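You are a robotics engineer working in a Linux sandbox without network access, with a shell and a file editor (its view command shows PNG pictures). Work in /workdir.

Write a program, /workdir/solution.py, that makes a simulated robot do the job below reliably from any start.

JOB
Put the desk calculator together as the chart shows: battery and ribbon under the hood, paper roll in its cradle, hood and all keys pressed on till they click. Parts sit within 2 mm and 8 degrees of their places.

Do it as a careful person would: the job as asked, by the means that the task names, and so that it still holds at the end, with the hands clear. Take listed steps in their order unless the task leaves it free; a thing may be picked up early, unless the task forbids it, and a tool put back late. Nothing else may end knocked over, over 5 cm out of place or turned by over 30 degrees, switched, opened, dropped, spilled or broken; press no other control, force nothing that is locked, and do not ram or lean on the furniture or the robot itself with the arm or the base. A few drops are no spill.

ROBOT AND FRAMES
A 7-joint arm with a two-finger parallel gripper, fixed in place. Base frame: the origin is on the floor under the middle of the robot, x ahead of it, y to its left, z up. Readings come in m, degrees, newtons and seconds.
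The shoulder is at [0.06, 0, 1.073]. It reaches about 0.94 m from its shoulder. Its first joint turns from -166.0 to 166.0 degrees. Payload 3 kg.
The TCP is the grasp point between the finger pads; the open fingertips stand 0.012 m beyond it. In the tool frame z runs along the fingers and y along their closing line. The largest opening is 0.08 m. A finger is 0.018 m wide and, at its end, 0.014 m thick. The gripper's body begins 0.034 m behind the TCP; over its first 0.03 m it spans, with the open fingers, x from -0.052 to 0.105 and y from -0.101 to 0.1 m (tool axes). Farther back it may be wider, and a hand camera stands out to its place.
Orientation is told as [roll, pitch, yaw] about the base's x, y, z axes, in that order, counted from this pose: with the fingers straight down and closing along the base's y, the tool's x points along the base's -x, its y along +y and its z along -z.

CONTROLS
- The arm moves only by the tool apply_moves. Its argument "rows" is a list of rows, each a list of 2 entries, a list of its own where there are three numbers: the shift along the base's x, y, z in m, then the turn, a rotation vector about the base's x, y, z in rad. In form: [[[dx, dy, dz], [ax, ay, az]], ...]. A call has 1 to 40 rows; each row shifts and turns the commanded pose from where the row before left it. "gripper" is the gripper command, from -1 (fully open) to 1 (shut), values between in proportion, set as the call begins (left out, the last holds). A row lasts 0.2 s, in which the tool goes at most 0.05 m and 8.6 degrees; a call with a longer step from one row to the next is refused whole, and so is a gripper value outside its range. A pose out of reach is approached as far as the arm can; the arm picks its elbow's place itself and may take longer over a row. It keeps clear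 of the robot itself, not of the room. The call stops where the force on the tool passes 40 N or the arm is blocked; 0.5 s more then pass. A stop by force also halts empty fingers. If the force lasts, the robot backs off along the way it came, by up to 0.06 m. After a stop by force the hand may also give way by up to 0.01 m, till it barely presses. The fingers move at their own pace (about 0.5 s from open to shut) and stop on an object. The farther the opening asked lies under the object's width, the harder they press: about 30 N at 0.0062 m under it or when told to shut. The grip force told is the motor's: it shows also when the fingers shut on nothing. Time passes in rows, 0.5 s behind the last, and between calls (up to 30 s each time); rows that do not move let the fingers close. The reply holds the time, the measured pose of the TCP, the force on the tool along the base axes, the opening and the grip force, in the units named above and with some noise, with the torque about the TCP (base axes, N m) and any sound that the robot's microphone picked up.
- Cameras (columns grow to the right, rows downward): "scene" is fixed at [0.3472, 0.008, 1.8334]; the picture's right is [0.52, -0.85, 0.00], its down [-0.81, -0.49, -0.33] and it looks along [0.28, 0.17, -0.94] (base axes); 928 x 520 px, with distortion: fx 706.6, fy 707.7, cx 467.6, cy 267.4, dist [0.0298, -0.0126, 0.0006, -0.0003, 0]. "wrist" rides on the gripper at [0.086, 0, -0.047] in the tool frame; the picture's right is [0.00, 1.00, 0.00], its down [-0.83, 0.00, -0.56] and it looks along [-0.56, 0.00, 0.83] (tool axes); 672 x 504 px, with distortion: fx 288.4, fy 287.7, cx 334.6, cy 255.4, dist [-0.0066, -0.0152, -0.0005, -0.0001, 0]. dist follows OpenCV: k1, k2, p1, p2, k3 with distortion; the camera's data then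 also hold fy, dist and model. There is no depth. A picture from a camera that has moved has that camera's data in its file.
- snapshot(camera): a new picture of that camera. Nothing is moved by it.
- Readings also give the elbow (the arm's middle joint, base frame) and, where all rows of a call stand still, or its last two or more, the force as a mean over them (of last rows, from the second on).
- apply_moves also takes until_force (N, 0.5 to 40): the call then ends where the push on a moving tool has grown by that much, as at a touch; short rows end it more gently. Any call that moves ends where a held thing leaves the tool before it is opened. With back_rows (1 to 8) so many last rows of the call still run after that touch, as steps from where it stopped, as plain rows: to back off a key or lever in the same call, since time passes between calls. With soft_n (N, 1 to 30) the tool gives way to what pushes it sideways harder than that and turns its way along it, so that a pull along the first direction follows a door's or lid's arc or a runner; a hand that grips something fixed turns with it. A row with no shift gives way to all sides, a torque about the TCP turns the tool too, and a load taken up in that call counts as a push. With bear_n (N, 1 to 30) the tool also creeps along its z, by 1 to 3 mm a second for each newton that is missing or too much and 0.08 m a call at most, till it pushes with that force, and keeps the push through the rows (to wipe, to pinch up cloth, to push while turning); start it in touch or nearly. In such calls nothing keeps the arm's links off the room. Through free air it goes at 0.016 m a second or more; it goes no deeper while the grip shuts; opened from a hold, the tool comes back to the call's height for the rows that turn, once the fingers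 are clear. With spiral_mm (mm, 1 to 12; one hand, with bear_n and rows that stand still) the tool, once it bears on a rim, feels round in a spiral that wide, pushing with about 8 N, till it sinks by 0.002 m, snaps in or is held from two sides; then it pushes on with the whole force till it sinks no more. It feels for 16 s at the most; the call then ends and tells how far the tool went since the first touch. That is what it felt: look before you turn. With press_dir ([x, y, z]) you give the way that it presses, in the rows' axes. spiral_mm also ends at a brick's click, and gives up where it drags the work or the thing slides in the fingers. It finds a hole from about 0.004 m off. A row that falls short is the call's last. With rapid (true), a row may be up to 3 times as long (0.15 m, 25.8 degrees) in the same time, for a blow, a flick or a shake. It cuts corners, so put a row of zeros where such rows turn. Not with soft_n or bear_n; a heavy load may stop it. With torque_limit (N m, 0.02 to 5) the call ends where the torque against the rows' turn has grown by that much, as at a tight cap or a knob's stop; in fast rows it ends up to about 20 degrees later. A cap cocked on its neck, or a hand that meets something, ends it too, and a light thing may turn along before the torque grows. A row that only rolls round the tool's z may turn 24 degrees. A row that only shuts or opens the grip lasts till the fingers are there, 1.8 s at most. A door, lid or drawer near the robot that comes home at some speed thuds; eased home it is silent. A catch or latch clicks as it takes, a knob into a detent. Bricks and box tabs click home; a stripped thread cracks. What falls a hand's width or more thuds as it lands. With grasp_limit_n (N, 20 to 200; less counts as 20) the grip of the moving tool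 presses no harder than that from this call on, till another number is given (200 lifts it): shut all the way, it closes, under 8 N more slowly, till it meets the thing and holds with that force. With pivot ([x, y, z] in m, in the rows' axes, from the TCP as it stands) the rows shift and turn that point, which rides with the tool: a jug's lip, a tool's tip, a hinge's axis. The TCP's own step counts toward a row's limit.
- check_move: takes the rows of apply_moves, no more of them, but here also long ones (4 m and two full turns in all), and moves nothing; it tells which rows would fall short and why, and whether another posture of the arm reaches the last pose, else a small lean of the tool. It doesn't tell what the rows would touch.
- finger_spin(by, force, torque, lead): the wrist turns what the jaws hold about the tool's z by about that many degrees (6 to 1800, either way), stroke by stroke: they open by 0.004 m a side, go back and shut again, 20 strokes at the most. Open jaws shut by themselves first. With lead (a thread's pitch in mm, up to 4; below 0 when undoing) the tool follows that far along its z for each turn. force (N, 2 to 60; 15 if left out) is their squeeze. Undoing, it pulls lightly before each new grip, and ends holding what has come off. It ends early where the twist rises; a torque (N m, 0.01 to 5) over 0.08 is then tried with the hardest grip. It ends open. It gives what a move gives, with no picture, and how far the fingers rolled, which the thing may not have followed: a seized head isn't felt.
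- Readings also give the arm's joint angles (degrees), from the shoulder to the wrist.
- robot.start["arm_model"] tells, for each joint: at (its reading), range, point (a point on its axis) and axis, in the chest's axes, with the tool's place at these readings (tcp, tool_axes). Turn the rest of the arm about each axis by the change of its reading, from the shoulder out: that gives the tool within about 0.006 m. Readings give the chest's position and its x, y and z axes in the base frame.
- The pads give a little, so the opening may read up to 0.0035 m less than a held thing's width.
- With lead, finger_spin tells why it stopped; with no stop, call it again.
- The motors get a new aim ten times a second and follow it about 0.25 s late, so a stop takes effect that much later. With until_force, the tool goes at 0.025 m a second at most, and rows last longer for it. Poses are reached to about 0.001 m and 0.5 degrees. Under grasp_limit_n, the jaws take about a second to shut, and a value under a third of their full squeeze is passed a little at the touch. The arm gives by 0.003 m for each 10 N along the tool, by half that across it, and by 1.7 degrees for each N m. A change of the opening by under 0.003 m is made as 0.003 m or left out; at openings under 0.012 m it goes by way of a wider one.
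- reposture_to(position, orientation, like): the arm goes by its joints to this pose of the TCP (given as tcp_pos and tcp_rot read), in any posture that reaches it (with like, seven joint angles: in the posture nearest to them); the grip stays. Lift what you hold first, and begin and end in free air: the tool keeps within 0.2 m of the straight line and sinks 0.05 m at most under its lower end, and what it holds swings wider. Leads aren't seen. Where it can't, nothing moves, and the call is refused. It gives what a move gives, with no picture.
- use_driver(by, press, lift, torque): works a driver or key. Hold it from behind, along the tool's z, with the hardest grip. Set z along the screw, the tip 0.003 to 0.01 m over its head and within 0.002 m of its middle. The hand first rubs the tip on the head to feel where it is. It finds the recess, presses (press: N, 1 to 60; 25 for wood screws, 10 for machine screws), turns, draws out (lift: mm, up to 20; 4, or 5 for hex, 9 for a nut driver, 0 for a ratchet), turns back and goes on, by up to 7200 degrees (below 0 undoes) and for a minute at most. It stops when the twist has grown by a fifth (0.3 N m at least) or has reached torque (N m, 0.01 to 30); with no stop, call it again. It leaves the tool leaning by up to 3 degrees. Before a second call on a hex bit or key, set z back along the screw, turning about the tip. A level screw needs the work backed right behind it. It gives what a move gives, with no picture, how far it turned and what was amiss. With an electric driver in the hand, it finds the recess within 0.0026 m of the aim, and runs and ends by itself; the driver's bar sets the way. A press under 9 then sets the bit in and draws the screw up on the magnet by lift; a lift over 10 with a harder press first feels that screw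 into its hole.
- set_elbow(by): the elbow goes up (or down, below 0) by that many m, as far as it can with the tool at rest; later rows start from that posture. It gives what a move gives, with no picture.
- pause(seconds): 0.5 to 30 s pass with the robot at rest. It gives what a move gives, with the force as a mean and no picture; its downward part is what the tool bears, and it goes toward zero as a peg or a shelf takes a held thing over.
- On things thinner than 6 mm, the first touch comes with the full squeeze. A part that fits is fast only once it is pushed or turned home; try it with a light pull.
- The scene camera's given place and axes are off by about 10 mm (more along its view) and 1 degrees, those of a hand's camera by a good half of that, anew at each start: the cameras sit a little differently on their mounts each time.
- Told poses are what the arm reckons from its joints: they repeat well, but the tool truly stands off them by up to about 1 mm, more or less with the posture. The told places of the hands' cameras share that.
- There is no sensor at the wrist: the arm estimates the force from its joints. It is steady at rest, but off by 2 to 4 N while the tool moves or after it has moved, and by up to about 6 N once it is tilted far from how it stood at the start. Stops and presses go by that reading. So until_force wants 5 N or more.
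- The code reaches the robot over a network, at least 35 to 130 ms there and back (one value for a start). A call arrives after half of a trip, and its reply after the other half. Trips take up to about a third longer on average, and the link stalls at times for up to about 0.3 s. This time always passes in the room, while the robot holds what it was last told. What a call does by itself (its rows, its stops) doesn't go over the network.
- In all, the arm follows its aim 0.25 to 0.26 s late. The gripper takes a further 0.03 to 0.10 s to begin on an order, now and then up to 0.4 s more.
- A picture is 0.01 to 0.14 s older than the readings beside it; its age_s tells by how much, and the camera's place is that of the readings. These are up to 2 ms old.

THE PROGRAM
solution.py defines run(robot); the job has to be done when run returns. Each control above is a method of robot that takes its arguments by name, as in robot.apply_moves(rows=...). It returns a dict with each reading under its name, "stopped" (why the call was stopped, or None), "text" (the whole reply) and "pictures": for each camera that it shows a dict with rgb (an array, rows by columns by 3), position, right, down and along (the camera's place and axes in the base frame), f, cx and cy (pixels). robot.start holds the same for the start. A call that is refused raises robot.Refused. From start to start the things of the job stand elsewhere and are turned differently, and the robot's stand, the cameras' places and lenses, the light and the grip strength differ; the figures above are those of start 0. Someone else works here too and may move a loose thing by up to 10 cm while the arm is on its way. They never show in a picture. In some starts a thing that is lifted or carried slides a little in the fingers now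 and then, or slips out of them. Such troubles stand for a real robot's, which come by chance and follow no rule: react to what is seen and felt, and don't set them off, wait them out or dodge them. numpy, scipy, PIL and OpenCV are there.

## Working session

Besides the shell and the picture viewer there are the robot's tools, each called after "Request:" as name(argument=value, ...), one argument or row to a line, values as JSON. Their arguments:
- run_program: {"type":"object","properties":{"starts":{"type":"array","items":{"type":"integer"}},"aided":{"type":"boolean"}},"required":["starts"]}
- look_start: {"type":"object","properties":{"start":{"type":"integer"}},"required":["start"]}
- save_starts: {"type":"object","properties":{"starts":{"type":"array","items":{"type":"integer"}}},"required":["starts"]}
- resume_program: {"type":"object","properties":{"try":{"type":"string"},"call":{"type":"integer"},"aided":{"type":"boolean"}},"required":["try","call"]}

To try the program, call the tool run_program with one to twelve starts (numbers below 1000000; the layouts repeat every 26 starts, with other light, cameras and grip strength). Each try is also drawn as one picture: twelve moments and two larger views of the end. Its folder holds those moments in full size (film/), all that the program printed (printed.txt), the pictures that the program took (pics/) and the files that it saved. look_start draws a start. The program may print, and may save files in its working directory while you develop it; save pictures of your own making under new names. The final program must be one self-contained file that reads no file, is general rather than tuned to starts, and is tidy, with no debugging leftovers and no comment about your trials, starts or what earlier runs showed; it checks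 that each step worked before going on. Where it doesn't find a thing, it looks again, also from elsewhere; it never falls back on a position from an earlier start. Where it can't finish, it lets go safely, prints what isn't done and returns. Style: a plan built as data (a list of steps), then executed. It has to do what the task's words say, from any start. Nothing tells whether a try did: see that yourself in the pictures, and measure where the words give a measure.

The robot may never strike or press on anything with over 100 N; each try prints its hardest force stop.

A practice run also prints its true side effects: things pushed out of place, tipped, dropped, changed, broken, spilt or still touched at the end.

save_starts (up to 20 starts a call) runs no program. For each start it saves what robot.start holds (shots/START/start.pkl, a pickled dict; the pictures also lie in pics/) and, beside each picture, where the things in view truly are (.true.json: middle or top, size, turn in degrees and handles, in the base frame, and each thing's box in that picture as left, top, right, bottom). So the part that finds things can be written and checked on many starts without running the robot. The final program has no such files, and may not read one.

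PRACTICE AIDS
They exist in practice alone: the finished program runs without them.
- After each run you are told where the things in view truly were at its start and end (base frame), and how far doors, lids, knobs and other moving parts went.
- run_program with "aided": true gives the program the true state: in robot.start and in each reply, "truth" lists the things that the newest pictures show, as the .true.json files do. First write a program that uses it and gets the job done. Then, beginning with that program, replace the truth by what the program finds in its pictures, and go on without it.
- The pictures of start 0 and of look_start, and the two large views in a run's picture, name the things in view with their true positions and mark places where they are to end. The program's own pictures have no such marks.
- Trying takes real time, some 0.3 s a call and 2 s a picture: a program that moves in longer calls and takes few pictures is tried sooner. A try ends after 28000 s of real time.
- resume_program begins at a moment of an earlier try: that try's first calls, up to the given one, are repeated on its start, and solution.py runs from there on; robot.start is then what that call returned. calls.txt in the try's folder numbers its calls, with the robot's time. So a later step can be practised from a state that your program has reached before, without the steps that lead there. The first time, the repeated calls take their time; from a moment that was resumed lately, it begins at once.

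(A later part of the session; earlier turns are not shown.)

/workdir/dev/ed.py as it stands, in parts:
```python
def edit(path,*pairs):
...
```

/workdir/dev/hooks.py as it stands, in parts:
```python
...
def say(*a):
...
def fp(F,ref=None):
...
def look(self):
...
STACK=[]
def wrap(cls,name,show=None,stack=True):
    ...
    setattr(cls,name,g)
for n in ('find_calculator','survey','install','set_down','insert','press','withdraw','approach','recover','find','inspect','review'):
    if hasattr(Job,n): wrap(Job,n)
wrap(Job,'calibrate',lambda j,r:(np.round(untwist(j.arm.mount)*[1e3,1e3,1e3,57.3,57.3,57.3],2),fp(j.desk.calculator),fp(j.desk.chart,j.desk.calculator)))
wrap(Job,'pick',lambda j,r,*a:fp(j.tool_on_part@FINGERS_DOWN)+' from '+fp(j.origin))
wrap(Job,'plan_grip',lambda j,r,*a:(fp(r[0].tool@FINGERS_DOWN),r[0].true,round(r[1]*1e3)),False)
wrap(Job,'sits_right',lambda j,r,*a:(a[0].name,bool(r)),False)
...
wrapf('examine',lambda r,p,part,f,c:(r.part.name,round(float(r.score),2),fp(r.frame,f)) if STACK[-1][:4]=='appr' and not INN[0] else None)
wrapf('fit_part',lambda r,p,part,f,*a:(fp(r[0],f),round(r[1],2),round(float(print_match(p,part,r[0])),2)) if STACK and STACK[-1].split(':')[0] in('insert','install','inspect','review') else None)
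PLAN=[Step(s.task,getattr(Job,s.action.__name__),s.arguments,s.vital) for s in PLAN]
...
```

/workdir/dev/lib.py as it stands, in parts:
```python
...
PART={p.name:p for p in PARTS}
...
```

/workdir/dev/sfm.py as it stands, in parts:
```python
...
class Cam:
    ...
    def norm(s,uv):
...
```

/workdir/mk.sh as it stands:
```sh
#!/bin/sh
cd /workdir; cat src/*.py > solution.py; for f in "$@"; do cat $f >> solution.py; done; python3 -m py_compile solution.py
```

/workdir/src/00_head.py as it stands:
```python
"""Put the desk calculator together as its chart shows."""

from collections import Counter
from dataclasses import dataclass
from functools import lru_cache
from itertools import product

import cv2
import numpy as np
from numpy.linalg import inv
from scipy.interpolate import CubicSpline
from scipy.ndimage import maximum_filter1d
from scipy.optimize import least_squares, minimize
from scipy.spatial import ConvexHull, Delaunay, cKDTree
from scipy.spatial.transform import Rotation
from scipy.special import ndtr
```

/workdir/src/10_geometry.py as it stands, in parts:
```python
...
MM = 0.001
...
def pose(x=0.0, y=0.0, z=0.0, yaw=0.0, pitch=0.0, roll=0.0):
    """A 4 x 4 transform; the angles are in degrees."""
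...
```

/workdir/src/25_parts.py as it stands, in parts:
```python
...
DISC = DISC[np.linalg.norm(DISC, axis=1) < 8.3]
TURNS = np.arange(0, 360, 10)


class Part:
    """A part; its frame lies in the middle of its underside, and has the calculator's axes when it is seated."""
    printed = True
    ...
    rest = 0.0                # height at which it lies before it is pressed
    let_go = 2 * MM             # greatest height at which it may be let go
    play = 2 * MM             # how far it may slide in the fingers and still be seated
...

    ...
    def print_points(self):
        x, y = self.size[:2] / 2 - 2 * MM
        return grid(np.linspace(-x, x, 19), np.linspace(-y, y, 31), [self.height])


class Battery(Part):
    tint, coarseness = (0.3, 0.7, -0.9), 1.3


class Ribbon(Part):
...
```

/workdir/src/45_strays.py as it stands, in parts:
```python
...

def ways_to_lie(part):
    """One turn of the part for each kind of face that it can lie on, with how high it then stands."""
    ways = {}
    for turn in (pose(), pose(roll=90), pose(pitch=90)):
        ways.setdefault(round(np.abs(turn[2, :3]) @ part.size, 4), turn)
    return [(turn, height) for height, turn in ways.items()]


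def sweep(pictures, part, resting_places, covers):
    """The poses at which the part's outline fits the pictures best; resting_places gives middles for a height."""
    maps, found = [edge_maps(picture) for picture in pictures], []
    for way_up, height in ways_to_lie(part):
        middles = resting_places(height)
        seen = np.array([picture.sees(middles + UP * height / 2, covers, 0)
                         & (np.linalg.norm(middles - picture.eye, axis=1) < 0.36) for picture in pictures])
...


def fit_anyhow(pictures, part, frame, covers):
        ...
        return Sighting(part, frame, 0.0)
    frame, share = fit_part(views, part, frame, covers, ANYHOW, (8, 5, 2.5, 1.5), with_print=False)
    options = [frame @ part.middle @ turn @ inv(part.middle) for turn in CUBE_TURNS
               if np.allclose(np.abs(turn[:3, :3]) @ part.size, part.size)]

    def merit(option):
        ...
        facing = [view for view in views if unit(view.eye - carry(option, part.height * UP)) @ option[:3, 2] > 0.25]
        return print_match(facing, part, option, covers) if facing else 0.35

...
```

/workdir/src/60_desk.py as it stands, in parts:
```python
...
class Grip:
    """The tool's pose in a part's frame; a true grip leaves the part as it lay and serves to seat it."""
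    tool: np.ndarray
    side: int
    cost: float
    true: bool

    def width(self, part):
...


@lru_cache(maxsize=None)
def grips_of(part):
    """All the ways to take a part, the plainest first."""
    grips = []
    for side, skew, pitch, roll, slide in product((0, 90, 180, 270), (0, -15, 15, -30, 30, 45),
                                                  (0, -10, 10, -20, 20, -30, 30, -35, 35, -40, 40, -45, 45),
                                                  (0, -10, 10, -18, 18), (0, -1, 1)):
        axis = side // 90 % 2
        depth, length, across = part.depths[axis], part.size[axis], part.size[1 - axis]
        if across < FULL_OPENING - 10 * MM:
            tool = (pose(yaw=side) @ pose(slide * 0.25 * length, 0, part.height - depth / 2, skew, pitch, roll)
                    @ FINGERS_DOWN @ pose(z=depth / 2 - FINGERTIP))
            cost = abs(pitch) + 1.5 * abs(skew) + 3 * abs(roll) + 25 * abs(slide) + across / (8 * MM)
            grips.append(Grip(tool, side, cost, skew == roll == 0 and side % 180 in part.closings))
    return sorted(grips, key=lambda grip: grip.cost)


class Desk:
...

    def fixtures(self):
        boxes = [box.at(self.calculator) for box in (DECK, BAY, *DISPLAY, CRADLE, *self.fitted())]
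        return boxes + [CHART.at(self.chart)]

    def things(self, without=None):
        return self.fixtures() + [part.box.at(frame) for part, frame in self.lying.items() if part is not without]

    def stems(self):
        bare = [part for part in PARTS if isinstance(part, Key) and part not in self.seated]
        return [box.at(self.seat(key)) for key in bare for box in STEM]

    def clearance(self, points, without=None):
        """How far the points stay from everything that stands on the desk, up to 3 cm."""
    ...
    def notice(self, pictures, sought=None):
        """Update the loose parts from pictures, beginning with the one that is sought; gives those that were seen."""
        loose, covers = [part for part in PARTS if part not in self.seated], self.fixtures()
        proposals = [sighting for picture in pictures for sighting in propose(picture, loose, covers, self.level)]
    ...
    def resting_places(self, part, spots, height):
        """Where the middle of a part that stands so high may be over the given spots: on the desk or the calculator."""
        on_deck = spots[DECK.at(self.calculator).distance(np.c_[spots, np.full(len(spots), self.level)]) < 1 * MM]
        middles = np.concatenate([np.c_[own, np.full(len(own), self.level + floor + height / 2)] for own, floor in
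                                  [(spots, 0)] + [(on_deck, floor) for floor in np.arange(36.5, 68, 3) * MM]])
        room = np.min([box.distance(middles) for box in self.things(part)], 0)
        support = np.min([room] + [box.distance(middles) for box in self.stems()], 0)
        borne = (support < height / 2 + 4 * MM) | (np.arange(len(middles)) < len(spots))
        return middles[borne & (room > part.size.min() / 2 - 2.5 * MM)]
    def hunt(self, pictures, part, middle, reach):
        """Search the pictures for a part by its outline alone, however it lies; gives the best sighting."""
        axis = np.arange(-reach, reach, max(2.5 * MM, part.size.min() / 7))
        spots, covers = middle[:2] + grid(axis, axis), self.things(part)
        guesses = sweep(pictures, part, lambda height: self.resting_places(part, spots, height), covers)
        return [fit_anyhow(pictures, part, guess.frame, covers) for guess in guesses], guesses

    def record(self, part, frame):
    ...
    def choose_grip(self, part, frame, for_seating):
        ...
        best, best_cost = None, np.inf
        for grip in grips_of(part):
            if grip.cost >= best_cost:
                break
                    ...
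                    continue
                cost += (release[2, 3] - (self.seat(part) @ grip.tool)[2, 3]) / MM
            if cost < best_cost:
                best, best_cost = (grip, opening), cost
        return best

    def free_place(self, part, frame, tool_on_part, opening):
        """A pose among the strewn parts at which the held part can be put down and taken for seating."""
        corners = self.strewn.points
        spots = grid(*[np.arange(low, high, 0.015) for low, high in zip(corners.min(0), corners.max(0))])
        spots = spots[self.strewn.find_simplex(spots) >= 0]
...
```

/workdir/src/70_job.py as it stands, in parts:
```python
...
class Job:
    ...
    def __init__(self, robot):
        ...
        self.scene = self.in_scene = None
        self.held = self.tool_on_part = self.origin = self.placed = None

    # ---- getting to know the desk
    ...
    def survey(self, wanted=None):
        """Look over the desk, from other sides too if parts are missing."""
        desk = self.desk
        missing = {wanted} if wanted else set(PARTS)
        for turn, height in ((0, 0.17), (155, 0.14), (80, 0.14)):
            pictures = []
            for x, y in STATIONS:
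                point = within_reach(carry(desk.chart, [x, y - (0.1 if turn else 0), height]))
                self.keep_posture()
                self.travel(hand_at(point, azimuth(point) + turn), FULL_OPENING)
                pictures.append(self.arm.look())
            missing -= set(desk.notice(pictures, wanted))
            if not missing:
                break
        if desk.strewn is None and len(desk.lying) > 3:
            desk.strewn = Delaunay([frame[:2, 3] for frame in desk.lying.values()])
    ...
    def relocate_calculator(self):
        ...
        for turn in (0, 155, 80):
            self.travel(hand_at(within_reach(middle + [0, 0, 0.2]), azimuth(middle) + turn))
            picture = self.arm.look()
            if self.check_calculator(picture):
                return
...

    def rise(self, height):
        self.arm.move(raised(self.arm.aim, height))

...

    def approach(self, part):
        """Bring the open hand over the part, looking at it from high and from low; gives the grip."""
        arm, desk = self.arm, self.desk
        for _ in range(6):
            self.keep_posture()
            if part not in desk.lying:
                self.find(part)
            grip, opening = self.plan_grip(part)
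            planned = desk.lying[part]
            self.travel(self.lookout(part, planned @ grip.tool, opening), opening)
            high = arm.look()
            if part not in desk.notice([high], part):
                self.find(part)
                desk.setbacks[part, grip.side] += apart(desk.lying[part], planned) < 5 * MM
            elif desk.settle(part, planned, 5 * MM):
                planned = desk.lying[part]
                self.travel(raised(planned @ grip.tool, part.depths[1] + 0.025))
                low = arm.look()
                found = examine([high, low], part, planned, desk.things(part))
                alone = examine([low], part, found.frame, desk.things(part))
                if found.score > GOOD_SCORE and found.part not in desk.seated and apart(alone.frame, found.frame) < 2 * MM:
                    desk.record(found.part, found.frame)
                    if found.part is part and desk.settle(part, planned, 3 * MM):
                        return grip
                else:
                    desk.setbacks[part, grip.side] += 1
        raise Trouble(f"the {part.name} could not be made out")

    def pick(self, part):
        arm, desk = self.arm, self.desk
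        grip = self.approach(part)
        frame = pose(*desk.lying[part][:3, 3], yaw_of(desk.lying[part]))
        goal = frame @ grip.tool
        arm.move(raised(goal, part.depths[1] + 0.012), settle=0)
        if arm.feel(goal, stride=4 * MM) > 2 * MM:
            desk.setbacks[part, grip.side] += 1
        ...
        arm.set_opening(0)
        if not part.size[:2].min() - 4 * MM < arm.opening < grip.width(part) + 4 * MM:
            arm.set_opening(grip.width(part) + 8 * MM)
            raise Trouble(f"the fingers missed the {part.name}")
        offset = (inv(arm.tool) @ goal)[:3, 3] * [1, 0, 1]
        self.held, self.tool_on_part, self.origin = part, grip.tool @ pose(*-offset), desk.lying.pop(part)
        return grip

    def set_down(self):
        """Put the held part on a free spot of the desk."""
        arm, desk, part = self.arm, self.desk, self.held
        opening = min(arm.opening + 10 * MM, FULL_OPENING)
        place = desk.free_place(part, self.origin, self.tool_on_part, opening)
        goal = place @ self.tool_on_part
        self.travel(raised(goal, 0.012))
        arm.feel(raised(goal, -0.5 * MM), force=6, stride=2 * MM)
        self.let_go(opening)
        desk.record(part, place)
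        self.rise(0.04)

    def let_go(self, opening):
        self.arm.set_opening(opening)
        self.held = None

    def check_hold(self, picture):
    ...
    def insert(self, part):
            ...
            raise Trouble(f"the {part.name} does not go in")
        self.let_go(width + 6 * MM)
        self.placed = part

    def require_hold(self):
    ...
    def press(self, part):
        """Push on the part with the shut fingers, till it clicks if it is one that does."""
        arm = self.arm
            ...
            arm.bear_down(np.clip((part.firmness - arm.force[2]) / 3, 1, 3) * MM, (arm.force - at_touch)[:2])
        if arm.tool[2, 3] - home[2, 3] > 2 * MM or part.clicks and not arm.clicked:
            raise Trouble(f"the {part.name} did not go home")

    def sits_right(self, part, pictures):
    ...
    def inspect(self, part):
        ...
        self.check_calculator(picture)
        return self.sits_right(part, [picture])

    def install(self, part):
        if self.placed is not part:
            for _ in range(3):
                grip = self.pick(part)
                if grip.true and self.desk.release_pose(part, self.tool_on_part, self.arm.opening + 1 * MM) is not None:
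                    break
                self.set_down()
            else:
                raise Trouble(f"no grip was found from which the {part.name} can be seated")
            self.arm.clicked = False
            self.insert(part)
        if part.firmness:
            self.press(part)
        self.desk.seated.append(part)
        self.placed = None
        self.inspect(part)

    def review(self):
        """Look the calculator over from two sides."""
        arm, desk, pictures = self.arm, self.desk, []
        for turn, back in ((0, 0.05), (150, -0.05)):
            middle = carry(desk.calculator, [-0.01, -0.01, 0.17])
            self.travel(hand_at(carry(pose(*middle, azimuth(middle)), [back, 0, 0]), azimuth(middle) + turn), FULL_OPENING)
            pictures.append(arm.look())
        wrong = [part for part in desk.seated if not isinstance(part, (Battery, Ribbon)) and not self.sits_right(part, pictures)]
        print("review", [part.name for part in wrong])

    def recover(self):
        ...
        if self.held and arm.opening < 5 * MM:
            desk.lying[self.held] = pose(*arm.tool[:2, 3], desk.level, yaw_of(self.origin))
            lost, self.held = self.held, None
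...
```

```bash
cd /workdir; cat > /tmp/e.py <<'E'
import sys; sys.path.insert(0,'dev')
from ed import edit
edit('src/25_parts.py',
('''TURNS = np.arange(0, 360, 10)

''','''TURNS = np.arange(0, 360, 10)
# The turns that lay a part on each of its faces: upright, on a side, upside down.
FACES = [pose(), pose(roll=90), pose(roll=-90), pose(pitch=90), pose(pitch=-90), pose(roll=180)]

'''),
('''    let_go = 2 * MM             # greatest''','''    let_go = 2 * MM           # greatest'''),
('''        return grid(np.linspace(-x, x, 19), np.linspace(-y, y, 31), [self.height])
''','''        return grid(np.linspace(-x, x, 19), np.linspace(-y, y, 31), [self.height])

    def lying_on(self, face):
        """The part's pose when it lies on that face over the origin, and its size along the axes then."""
        size = np.abs(FACES[face][:3, :3]) @ self.size
        return pose(z=size[2] / 2) @ FACES[face] @ inv(self.middle), size
'''),
('''class Part:
''','''def face_of(frame):
    """The face that a part in this pose lies on."""
    return int(np.argmax([face[2, :3] @ frame[2, :3] for face in FACES]))


class Part:
'''))
edit('src/45_strays.py',
('''def ways_to_lie(part):
    """One turn of the part for each kind of face that it can lie on, with how high it then stands."""
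    ways = {}
    for turn in (pose(), pose(roll=90), pose(pitch=90)):
        ways.setdefault(round(np.abs(turn[2, :3]) @ part.size, 4), turn)
    return [(turn, height) for height, turn in ways.items()]


''',''),
('''    for way_up, height in ways_to_lie(part):
        middles = resting_places(height)
''','''    kinds = {round(part.lying_on(face)[1][2], 4): FACES[face] for face in (3, 1, 0)}
    for height, way_up in kinds.items():
        middles = resting_places(height)
'''),
('''    frame, share = fit_part(views, part, frame, covers, ANYHOW, (8, 5, 2.5, 1.5), with_print=False)
''','''    frame, share = max((fit_part(views, part, frame, covers, ANYHOW, reaches, with_print=False)
                        for reaches in ((4, 2.5, 1.5), (8, 5, 2.5, 1.5))), key=lambda fit: fit[1])
'''),
('''if facing else 0.35''','''if facing else 0.45'''))
edit('src/60_desk.py',
('''    """The tool's pose in a part's frame; a true grip leaves the part as it lay and serves to seat it."""
    tool: np.ndarray
    side: int
    cost: float
    true: bool
''','''    """The tool's pose in a part's frame; a square grip leaves the part as it lay, a true one also serves to seat it."""
    tool: np.ndarray
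    side: int
    depth: float
    cost: float
    square: bool
    true: bool
'''),
('''def grips_of(part):
    """All the ways to take a part, the plainest first."""
    grips = []
    for side, skew, pitch, roll, slide in product((0, 90, 180, 270), (0, -15, 15, -30, 30, 45),
                                                  (0, -10, 10, -20, 20, -30, 30, -35, 35, -40, 40, -45, 45),
                                                  (0, -10, 10, -18, 18), (0, -1, 1)):
        axis = side // 90 % 2
        depth, length, across = part.depths[axis], part.size[axis], part.size[1 - axis]
        if across < FULL_OPENING - 10 * MM:
            tool = (pose(yaw=side) @ pose(slide * 0.25 * length, 0, part.height - depth / 2, skew, pitch, roll)
                    @ FINGERS_DOWN @ pose(z=depth / 2 - FINGERTIP))
            cost = abs(pitch) + 1.5 * abs(skew) + 3 * abs(roll) + 25 * abs(slide) + across / (8 * MM)
            grips.append(Grip(tool, side, cost, skew == roll == 0 and side % 180 in part.closings))
    return sorted(grips, key=lambda grip: grip.cost)
''','''def grips_of(part, face):
    """All the ways to take a part that lies on this face, the plainest first."""
    grips, (lying, size) = [], part.lying_on(face)
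    for side, skew, pitch, roll, slide in product((0, 90, 180, 270), (0, -15, 15, -30, 30, 45),
                                                  (0, -10, 10, -20, 20, -25, 25, -30, 30, -35, 35, -40, 40, -45, 45),
                                                  (0, -10, 10, -18, 18), (0, -1, 1)):
        axis = side // 90 % 2
        depth, length, across = min(0.45 * size[2], 16 * MM) if face else part.depths[axis], size[axis], size[1 - axis]
        if across < FULL_OPENING - 10 * MM:
            tool = (inv(lying) @ pose(yaw=side) @ pose(slide * 0.25 * length, 0, size[2] - depth / 2, skew, pitch, roll)
                    @ FINGERS_DOWN @ pose(z=depth / 2 - FINGERTIP))
            cost = abs(pitch) + 1.5 * abs(skew) + 3 * abs(roll) + 25 * abs(slide) + across / (8 * MM)
            square = skew == roll == 0
            grips.append(Grip(tool, side, depth, cost, square, square and not face and side % 180 in part.closings))
    return sorted(grips, key=lambda grip: grip.cost)


def ways_down(part, tool_on_part, opening):
    """Poses over the origin in which a held part can be let go, with those that it falls to; the most upright first."""
    for faces in ((0,), (1, 2, 3, 4), (5,)):
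        for lean, face, axis in product(sorted(range(-50, 51, 5), key=abs), faces, (0, 1)):
            rest, size = part.lying_on(face)
            if (lean or axis) and abs(lean) < max(np.degrees(np.arctan2(size[axis], size[2])) - 15, 1):
                held = (pose(roll=lean) if axis else pose(pitch=lean)) @ rest
                held = raised(held, -carry(held, part.box.corners())[:, 2].min())
                if (held @ tool_on_part)[2, 2] < -0.6 and hand(held @ tool_on_part, opening)[:, 2].min() > 1 * MM:
                    yield held, rest
'''),
('''        on_deck = spots[DECK.at(self.calculator).distance(np.c_[spots, np.full(len(spots), self.level)]) < 1 * MM]
''','''        on_deck = spots[DECK.at(self.calculator).distance(np.c_[spots, np.full(len(spots), self.level)]) < 1 * MM]
'''),
('''        room = np.min([box.distance(middles) for box in self.things(part)], 0)
        support = np.min([room] + [box.distance(middles) for box in self.stems()], 0)
''','''        room = np.min([box.distance(middles) for box in self.solids(part)], 0)
        support = np.min([room] + [box.distance(middles) for box in self.stems() + self.holders()], 0)
'''),
('''    def fixtures(self):
        boxes = [box.at(self.calculator) for box in (DECK, BAY, *DISPLAY, CRADLE, *self.fitted())]
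        return boxes + [CHART.at(self.chart)]

    def things(self, without=None):
        return self.fixtures() + [part.box.at(frame) for part, frame in self.lying.items() if part is not without]
''','''    def fixtures(self):
        return [box.at(self.calculator) for box in (DECK, *DISPLAY, *self.fitted())] + [CHART.at(self.chart)]

    def holders(self):
        return [BAY.at(self.calculator), CRADLE.at(self.calculator)]

    def solids(self, without=None):
        return self.fixtures() + [part.box.at(frame) for part, frame in self.lying.items() if part is not without]

    def things(self, without=None):
        return self.solids(without) + self.holders()
'''),
('''        loose, covers = [part for part in PARTS if part not in self.seated], self.fixtures()''',
'''        loose, covers = [part for part in PARTS if part not in self.seated], self.fixtures() + self.holders()'''),
('''        """Search the pictures for a part by its outline alone, however it lies; gives the best sighting."""
''','''        """Search round a point for a part by its outline alone, however it lies; gives sightings, the best first."""
'''),
('''        return [fit_anyhow(pictures, part, guess.frame, covers) for guess in guesses], guesses
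''','''        fits = [fit_anyhow(pictures, part, guess.frame, covers) for guess in guesses]
        found = []
        for fit in sorted(fits, key=lambda sighting: -sighting.score):
            if self.has_room(part, fit.frame) and \\
                    all(apart(fit.frame @ part.middle, other.frame @ part.middle) > 10 * MM for other in found):
                found.append(fit)
        return found

    def has_room(self, part, frame):
        points = carry(frame, part.skin if part.rounding else part.hull)
        return min(points[:, 2].min() - self.level, *(box.distance(points).min() for box in self.solids(part))) > -3 * MM

    def is_plain(self, frame):
        """Whether a part in this pose lies upright on the desk."""
        return tilt_of(frame) < 7 and abs(frame[2, 3] - self.level) < 3 * MM
'''),
('''        for grip in grips_of(part):
''','''        for grip in grips_of(part, face_of(frame)):
'''),
('''                cost += (release[2, 3] - (self.seat(part) @ grip.tool)[2, 3]) / MM
''','''                cost += (release[2, 3] - (self.seat(part) @ grip.tool)[2, 3]) / MM
            elif face_of(frame):
                held, rest = next(ways_down(part, grip.tool, opening + 4 * MM), (frame, frame))
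                cost += 2 * tilt_of(rest if grip.square else frame) + 1.2 * tilt_and_turn(held, rest)
'''),
('''    def free_place(self, part, frame, tool_on_part, opening):
        """A pose among the strewn parts at which the held part can be put down and taken for seating."""
        corners = self.strewn.points
''','''    def free_place(self, part, tool, tool_on_part, opening):
        """A pose among the strewn parts in which to let go of the held part, and the one that it then comes to."""
        corners = self.strewn.points
'''),
('''        cost = np.linalg.norm(spots - frame[:2, 3], axis=1) + 4 * np.maximum(far - 0.74, 0) \\
            + 6 * np.maximum(part.size[:2].max() / 2 + 0.03 - room, 0)
        fallback = None
        for spot, turn in product(spots[np.argsort(cost)[:60]], (0, 30, -30, 60, -60, 90, -90, 135, -135, 180)):
            place = pose(*spot, self.level, turn) @ pose(*-frame[:2, 3], -self.level) @ frame
            tool = place @ tool_on_part
            if reachable(tool) and self.clearance(np.r_[hand(tool, opening), carry(place, part.skin)], part) > 6 * MM:
                fallback = place if fallback is None else fallback
                if self.choose_grip(part, place, True):
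                    return place
        if fallback is None:
            raise Trouble(f"there is no room to put down the {part.name}")
        return fallback
''','''        cost = np.linalg.norm(spots - tool[:2, 3], axis=1) + 4 * np.maximum(far - 0.74, 0) \\
            + 6 * np.maximum(part.size[:2].max() / 2 + 0.03 - room, 0)
        for held, rest in islice(ways_down(part, tool_on_part, opening), 8):
            fallback = None
            for spot, turn in product(spots[np.argsort(cost)[:120]], (0, 30, -30, 60, -60, 90, -90, 135, -135, 180)):
                site = pose(*spot, self.level, heading(tool) - heading(held @ tool_on_part) + turn)
                goal = site @ held @ tool_on_part
                if reachable(goal) and reachable(raised(goal, 0.05)) and \\
                        self.clearance(np.r_[hand(goal, opening), carry(site @ held, part.skin)], part) > 6 * MM:
                    fallback = fallback or (site @ held, site @ rest)
                    if face_of(rest) or self.choose_grip(part, site @ rest, True):
                        return site @ held, site @ rest
            if fallback:
                return fallback
        raise Trouble(f"there is no room to put down the {part.name}")
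'''))
edit('src/00_head.py',('from itertools import product','from itertools import islice, product'))
edit('src/70_job.py',
('''        self.held = self.tool_on_part = self.origin = self.placed = None
''','''        self.held = self.tool_on_part = None
        self.refits = Counter()
'''),
('''        for turn, height in ((0, 0.17), (155, 0.14), (80, 0.14)):
            pictures = []
            for x, y in STATIONS:
                point = within_reach(carry(desk.chart, [x, y - (0.1 if turn else 0), height]))
                self.keep_posture()
                self.travel(hand_at(point, azimuth(point) + turn), FULL_OPENING)
                pictures.append(self.arm.look())
            missing -= set(desk.notice(pictures, wanted))
            if not missing:
                break
''','''        for turn, height in ((0, 0.17), (155, 0.14), (80, 0.14)):
            pictures = [self.view(carry(desk.chart, [x, y - (0.1 if turn else 0), height]), turn) for x, y in STATIONS]
            missing -= set(desk.notice(pictures, wanted))
            if turn:
                middle = carry(desk.chart, [0, -0.15, 0])
                missing = {part for part in missing if not self.track_down(part, pictures, middle, 0.6)}
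            if not missing:
                break
'''),
('''            self.travel(hand_at(within_reach(middle + [0, 0, 0.2]), azimuth(middle) + turn))
            picture = self.arm.look()
''','''            picture = self.view(middle + [0, 0, 0.2], turn)
'''),
('''    def rise(self, height):
''','''    def view(self, point, turn):
        """A picture taken with the hand at a point, or as close over it as there is room."""
        point = within_reach(point)
        tool = hand_at(point, azimuth(point) + turn)
        while self.desk.clearance(hand(tool, FULL_OPENING)) < 0.02:
            tool = raised(tool, 0.02)
        if not self.held:
            self.keep_posture()
        self.travel(tool, None if self.held else FULL_OPENING)
        return self.arm.look()

    def rise(self, height):
'''),
('''        desk = self.desk
        last = desk.lying.pop(part, None)
        for turn in (0, 155, 80) if last is not None else ():
            point = within_reach(np.r_[last[:2, 3], desk.level + 0.18])
            self.travel(hand_at(point, azimuth(point) + turn), FULL_OPENING)
            if part in desk.notice([self.arm.look()], part):
                return
        self.survey(part)

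    def plan_grip(self, part):
        frame = self.desk.lying[part]
        choice = self.desk.choose_grip(part, frame, True) or self.desk.choose_grip(part, frame, False)
''','''        desk, pictures = self.desk, []
        if part in desk.lying:
            last = desk.lying.pop(part)[:3, 3]
            for turn in (0, -80, 80, 160):
                pictures.append(self.view(np.r_[last[:2], desk.level + 0.17], turn))
                if part in desk.notice(pictures[-1:], part):
                    return
            if self.track_down(part, pictures, last, 0.17):
                return
        self.survey(part)

    def track_down(self, part, pictures, middle, reach):
        """Go to whatever has the part's outline in the pictures; gives whether one of these things is the part."""
        sightings = self.desk.hunt(pictures, part, middle, reach)[:3]
        return any(self.study(part, sighting.frame) for sighting in sightings if sighting.score > 0.4)

    def study(self, part, frame):
        """Look from close by and all round at where a part may lie, however it lies; gives whether it is there."""
        desk, middle = self.desk, (frame @ part.middle)[:3, 3]
        desk.lying[part] = frame
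        pictures = [self.view(carry(pose(*middle, azimuth(middle) + turn), [-0.02, 0, 0.1]), turn) for turn in (-90, 0, 90, 180)]
        del desk.lying[part]
        if part in desk.notice(pictures, part):
            return True
        found = desk.hunt(pictures, part, middle, 0.025)
        if not found or found[0].score < GOOD_SCORE:
            return False
        frame = found[0].frame
        desk.record(part, pose(*frame[:3, 3], yaw_of(frame)) if desk.is_plain(frame) else frame)
        return True

    def plan_grip(self, part):
        desk, frame = self.desk, self.desk.lying[part]
        choice = desk.is_plain(frame) and desk.choose_grip(part, frame, True) or desk.choose_grip(part, frame, False)
'''),
('''    def approach(self, part):
        """Bring the open hand over the part, looking at it from high and from low; gives the grip."""
        arm, desk = self.arm, self.desk
        for _ in range(6):
            self.keep_posture()
            if part not in desk.lying:
                self.find(part)
            grip, opening = self.plan_grip(part)
            planned = desk.lying[part]
            self.travel(self.lookout(part, planned @ grip.tool, opening), opening)
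            high = arm.look()
            if part not in desk.notice([high], part):
                self.find(part)
                desk.setbacks[part, grip.side] += apart(desk.lying[part], planned) < 5 * MM
            elif desk.settle(part, planned, 5 * MM):
                planned = desk.lying[part]
                self.travel(raised(planned @ grip.tool, part.depths[1] + 0.025))
                low = arm.look()
                found = examine([high, low], part, planned, desk.things(part))
                alone = examine([low], part, found.frame, desk.things(part))
                if found.score > GOOD_SCORE and found.part not in desk.seated and apart(alone.frame, found.frame) < 2 * MM:
                    desk.record(found.part, found.frame)
                    if found.part is part and desk.settle(part, planned, 3 * MM):
                        return grip
                else:
                    desk.setbacks[part, grip.side] += 1
        raise Trouble(f"the {part.name} could not be made out")

    def pick(self, part):
        arm, desk = self.arm, self.desk
        grip = self.approach(part)
        frame = pose(*desk.lying[part][:3, 3], yaw_of(desk.lying[part]))
        goal = frame @ grip.tool
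        arm.move(raised(goal, part.depths[1] + 0.012), settle=0)
''','''    def close_in(self, part):
        """Look at an upright part from high and from low; gives the grip if it lies as was thought."""
        arm, desk, planned = self.arm, self.desk, self.desk.lying[part]
        grip, opening = self.plan_grip(part)
        self.travel(self.lookout(part, planned @ grip.tool, opening), opening)
        high = arm.look()
        if part not in desk.notice([high], part):
            self.find(part)
            desk.setbacks[part, grip.side] += apart(desk.lying[part], planned) < 5 * MM
        elif desk.settle(part, planned, 5 * MM):
            planned = desk.lying[part]
            self.travel(raised(planned @ grip.tool, grip.depth + 0.025))
            low = arm.look()
            found = examine([high, low], part, planned, desk.things(part))
            alone = examine([low], part, found.frame, desk.things(part))
            if found.score > GOOD_SCORE and found.part not in desk.seated and apart(alone.frame, found.frame) < 2 * MM:
                desk.record(found.part, pose(*found.frame[:3, 3], yaw_of(found.frame)))
                if found.part is part and desk.settle(part, planned, 3 * MM):
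                    return grip
            else:
                desk.setbacks[part, grip.side] += 1
        return None

    def close_in_on_stray(self, part):
        """Study a part that has tipped or lies on something; gives the grip if it is still there as the hand comes."""
        desk, last = self.desk, self.desk.lying[part]
        if not self.study(part, last):
            desk.lying[part] = last
            self.find(part)
        elif not desk.is_plain(desk.lying[part]):
            planned = desk.lying[part]
            grip, opening = self.plan_grip(part)
            self.travel(raised(planned @ grip.tool, grip.depth + 0.025), opening)
            frame, share = fit_part([self.arm.look()], part, planned, desk.things(part), ON_SEAT, with_print=False)
            if share > 0.45 and apart(frame, planned) < 3 * MM:
                return grip
            desk.setbacks[part, grip.side] += 1
        return None

    def approach(self, part):
        """Bring the open hand over the part; gives the grip."""
        for _ in range(6):
            self.keep_posture()
            if part not in self.desk.lying:
                self.find(part)
            grip = self.close_in(part) if self.desk.is_plain(self.desk.lying[part]) else self.close_in_on_stray(part)
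            if grip:
                return grip
        raise Trouble(f"the {part.name} could not be made out")

    def pick(self, part):
        """Take a part; gives whether it can be seated as it is held."""
        arm, desk = self.arm, self.desk
        grip = self.approach(part)
        goal = desk.lying[part] @ grip.tool
        arm.move(raised(goal, grip.depth + 0.012), settle=0)
'''),
('''        if not part.size[:2].min() - 4 * MM < arm.opening < grip.width(part) + 4 * MM:
''','''        if not (grip.width(part) if grip.square else part.size.min()) - 4 * MM < arm.opening < grip.width(part) + 4 * MM:
'''),
('''        self.held, self.tool_on_part, self.origin = part, grip.tool @ pose(*-offset), desk.lying.pop(part)
        return grip
''','''        self.held, self.tool_on_part = part, grip.tool @ pose(*-offset)
        return desk.is_plain(desk.lying.pop(part)) and grip.true and \\
            desk.release_pose(part, self.tool_on_part, arm.opening + 1 * MM) is not None
'''),
('''        """Put the held part on a free spot of the desk."""''','''        """Put the held part on a free spot of the desk, as upright as the hand can turn it."""'''),
('''        place = desk.free_place(part, self.origin, self.tool_on_part, opening)
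        goal = place @ self.tool_on_part
''','''        place, rest = desk.free_place(part, arm.tool, self.tool_on_part, opening)
        goal = place @ self.tool_on_part
'''),
('''        self.let_go(opening)
        desk.record(part, place)
        self.rise(0.04)

    def let_go(self, opening):
        self.arm.set_opening(opening)
        self.held = None
''','''        self.let_go(opening, rest)
        self.rise(0.04)

    def let_go(self, opening, rest):
        self.arm.set_opening(opening)
        self.desk.record(self.held, rest)
        self.held = None
'''),
('''        self.let_go(width + 6 * MM)
        self.placed = part
''','''        self.let_go(width + 6 * MM, raised(desk.seat(part), part.rest))
'''),
('''        """Push on the part with the shut fingers, till it clicks if it is one that does."""''',
'''        """Push on the part with the shut fingers, till it clicks if it is one that does; gives whether it is home."""'''),
('''        if arm.tool[2, 3] - home[2, 3] > 2 * MM or part.clicks and not arm.clicked:
            raise Trouble(f"the {part.name} did not go home")
''','''        return arm.tool[2, 3] - home[2, 3] < 2 * MM and (arm.clicked or not part.clicks)
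'''),
('''        return self.sits_right(part, [picture])

    def install(self, part):
        if self.placed is not part:
            for _ in range(3):
                grip = self.pick(part)
                if grip.true and self.desk.release_pose(part, self.tool_on_part, self.arm.opening + 1 * MM) is not None:
                    break
                self.set_down()
            else:
                raise Trouble(f"no grip was found from which the {part.name} can be seated")
            self.arm.clicked = False
            self.insert(part)
        if part.firmness:
            self.press(part)
        self.desk.seated.append(part)
        self.placed = None
        self.inspect(part)

    def review(self):
        """Look the calculator over from two sides."""
        arm, desk, pictures = self.arm, self.desk, []
        for turn, back in ((0, 0.05), (150, -0.05)):
            middle = carry(desk.calculator, [-0.01, -0.01, 0.17])
            self.travel(hand_at(carry(pose(*middle, azimuth(middle)), [back, 0, 0]), azimuth(middle) + turn), FULL_OPENING)
            pictures.append(arm.look())
        wrong = [part for part in desk.seated if not isinstance(part, (Battery, Ribbon)) and not self.sits_right(part, pictures)]
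        print("review", [part.name for part in wrong])
''','''        return self.sits_right(part, [picture]) or self.sits_right(part, self.look_over())

    def look_over(self):
        """Pictures of the calculator from two sides."""
        middle = carry(self.desk.calculator, [-0.01, -0.01, 0.17])
        pictures = [self.view(carry(pose(*middle, azimuth(middle)), [ahead, 0, 0]), turn)
                    for turn, ahead in ((0, 0.05), (150, -0.05))]
        self.check_calculator(pictures[-1])
        return pictures

    def take_for_seating(self, part):
        """Pick the part up, putting it down again in a better way for as long as it cannot be seated as it is held."""
        for _ in range(5):
            if self.pick(part):
                return
            self.set_down()
        raise Trouble(f"no grip was found from which the {part.name} can be seated")

    def install(self, part):
        desk = self.desk
        if part not in desk.seated:
            self.take_for_seating(part)
            self.arm.clicked = False
            self.insert(part)
            if part.firmness and not (self.press(part) or self.press(part)):
                raise Trouble(f"the {part.name} did not go home")
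            desk.seated.append(part)
            del desk.lying[part]
        if not self.inspect(part) and not part.clicks and self.refits[part] < 2:
            self.refits[part] += 1
            desk.seated.remove(part)
            desk.record(part, desk.seat(part))
            raise Trouble(f"the {part.name} does not sit right")

    def review(self):
        pictures = self.look_over()
        wrong = [part.name for part in self.desk.seated
                 if not isinstance(part, (Battery, Ribbon)) and not self.sits_right(part, pictures)]
        if wrong:
            raise Trouble("not seen in its place: " + ", ".join(wrong))
'''),
('''pose(*arm.tool[:2, 3], desk.level, yaw_of(self.origin))''','''pose(*arm.tool[:2, 3], desk.level)'''))
edit('dev/hooks.py',
("'recover','find','inspect','review')","'recover','find','inspect','review','track_down')"),
("+' from '+fp(j.origin))","+str(r))\nwrap(Job,'study',lambda j,r,p,f:(r,fp(f),fp(j.desk.lying.get(p))))\nwrap(Desk,'hunt',lambda d,r,pics,p,*a:[('%.2f'%s.score,fp(s.frame)) for s in r[:3]],False)\nwrap(Desk,'free_place',lambda d,r,*a:(fp(r[0]),fp(r[1])),False)"),
("wrap(Job,'plan_grip',lambda j,r,*a:(fp(r[0].tool@FINGERS_DOWN),r[0].true,round(r[1]*1e3)),False)","wrap(Job,'plan_grip',lambda j,r,*a:(fp(r[0].tool@FINGERS_DOWN),r[0].true,round(r[1]*1e3),round(r[0].cost)),False)"),
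("if STACK and STACK[-1].split(':')[0] in('insert','install','inspect','review') else None)","if STACK and (STACK[-1].split(':')[0] in('insert','install','inspect','review') or len(a)>1 and a[1] is ON_SEAT) else None)"))
E
python3 /tmp/e.py && ./mk.sh dev/hooks.py
cat > dev/w1.py <<'E'
exec(open('dev/lib.py').read())
D=load('016_start1',True); e=D['log'][25]
d=Desk(); d.calculator,d.chart=D['calc'],D['chart']; d.strewn=Delaunay([f[:2,3] for f in e['lying'].values()])
spot=np.mean([f[:2,3] for f in e['lying'].values()],0); print(spot)
for n in ('7','0','battery','roll','hood'):
    p=PART[n]
    for face in (1,3,5):
        if n=='roll' and face!=3: continue
        F=pose(0.55,-0.1,d.level,20)@p.lying_on(face)[0]; t0=time.time()
        g,op=d.choose_grip(p,F,False); t1=time.time()
        a,b=d.free_place(p,F@g.tool,g.tool,g.width(p)+0.01)
        print(n,face,'%.1fs %.1fs'%(t1-t0,time.time()-t1),'cost %.0f'%g.cost,'hand',fp(F@g.tool@FINGERS_DOWN),'w%.0f'%(g.width(p)*1e3),'-> tilt %.0f rest %.0f'%(tilt_of(a),tilt_of(b)),fp(a@g.tool@FINGERS_DOWN))
E
python3 dev/w1.py
```

```text
[0.14296594 0.64463128]
7 1 1.0s 0.3s cost 27 hand [551.13 -103.09 801.82 | 0.0 -25.0 110.0] w19 -> tilt 20 rest 0 [389.71 568.94 797.35 | -0.0 45.0 110.0]
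7 3 2.3s 0.0s cost 47 hand [555.18 -98.12 800.26 | -0.0 45.0 20.0] w19 -> tilt 20 rest 0 [387.06 559.53 798.90 | 0.0 -25.0 20.0]
7 5 10.4s 0.0s cost 27 hand [546.49 -101.28 799.19 | 0.0 -25.0 20.0] w19 -> tilt 110 rest 90 [398.71 563.78 799.03 | 0.0 45.0 20.0]
0 1 1.0s 0.3s cost 31 hand [551.13 -103.09 801.82 | 0.0 -25.0 110.0] w47 -> tilt 20 rest 0 [389.71 568.94 797.35 | -0.0 45.0 110.0]
0 3 2.1s 0.0s cost 12 hand [550.65 -99.76 822.90 | 0.0 10.0 20.0] w19 -> tilt 45 rest 0 [384.76 558.70 815.89 | 0.0 -35.0 20.0]
0 5 9.2s 0.0s cost 31 hand [551.28 -103.51 799.19 | 0.0 -25.0 110.0] w47 -> tilt 110 rest 90 [390.14 567.77 799.03 | -0.0 45.0 110.0]
battery 1 0.8s 0.3s cost 28 hand [550.58 -101.59 820.59 | 0.0 -25.0 110.0] w26 -> tilt 15 rest 0 [387.43 575.22 800.98 | -0.0 50.0 110.0]
battery 3 2.6s 0.0s cost 26 hand [551.95 -99.29 806.41 | 0.0 20.0 20.0] w45 -> tilt 40 rest 0 [389.76 560.52 805.52 | 0.0 -30.0 20.0]
battery 5 11.9s 0.0s cost 31 hand [546.83 -101.15 801.36 | 0.0 -25.0 20.0] w45 -> tilt 105 rest 90 [399.76 560.20 801.73 | 0.0 50.0 -10.0]
roll 3 1.2s 0.3s cost 31 hand [551.59 -99.42 832.89 | 0.0 25.0 20.0] w45 -> tilt 25 rest 0 [381.49 557.51 824.42 | -0.0 -40.0 20.0]
hood 1 0.7s 0.2s cost 41 hand [550.78 -102.16 889.84 | -0.0 -35.0 110.0] w51 -> tilt 5 rest 0 [353.46 594.18 805.40 | -0.0 50.0 140.0]
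hood 3 10.9s 0.0s cost 3 hand [550.00 -100.00 826.96 | 0.0 0.0 110.0] w27 -> tilt 90 rest 90 [392.43 561.49 826.96 | 0.0 0.0 110.0]
hood 5 8.3s 0.0s cost 71 hand [538.91 -69.53 805.54 | 0.0 40.0 110.0] w51 -> tilt 90 rest 90 [396.51 550.28 869.84 | 0.0 -50.0 110.0]
```

```bash
cd /workdir; cat > dev/exp5.py <<'E'

# deliberate drops
_ins=Job.insert; DONE=set(); RNG=[None]
def insert(self,part):
    arm,desk=self.arm,self.desk
    if RNG[0] is None: RNG[0]=np.random.default_rng(int(abs(desk.calculator[0,3])*1e6))
    rng=RNG[0]
    if part in DONE or rng.random()>PDROP: 
        DONE.add(part); return _ins(self,part)
    DONE.add(part)
    here=arm.tool[:3,3].copy()
    if rng.random()<PCALC:
        p=carry(desk.calculator,[*rng.uniform((-100,-100),(60,35))*MM,0.0]); h=0.11+rng.uniform(0,0.01)
    else:
        c=desk.calculator[:3,3]; p=here+(c-here)*rng.uniform(0.1,0.4); p[2]=desk.level; h=rng.uniform(0.05,0.11)
    goal=hand_at(within_reach(p+[0,0,h+part.height],0.74),heading(arm.tool),rng.choice([0,20,35,45]) if isinstance(part,Key) else rng.choice([0,20]))
    while desk.clearance(hand(goal,0.06))<0.025: goal=raised(goal,0.01)
    d=carry(pose(yaw=rng.uniform(0,360)),[0.02,0,0])
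    self.travel(pose(*-d)@goal)
    arm.follow(arm.path([pose(*d)@goal],0.012),opening=arm.opening+0.016)
    arm.aim=arm.tool
    arm.set_opening(0)
    say('   DROPPED',part.name)
    raise Trouble('test drop')
Job.insert=insert
PDROP,PCALC=0.45,0.25
E
./mk.sh dev/hooks.py dev/exp5.py
```

```text
(no output)
```

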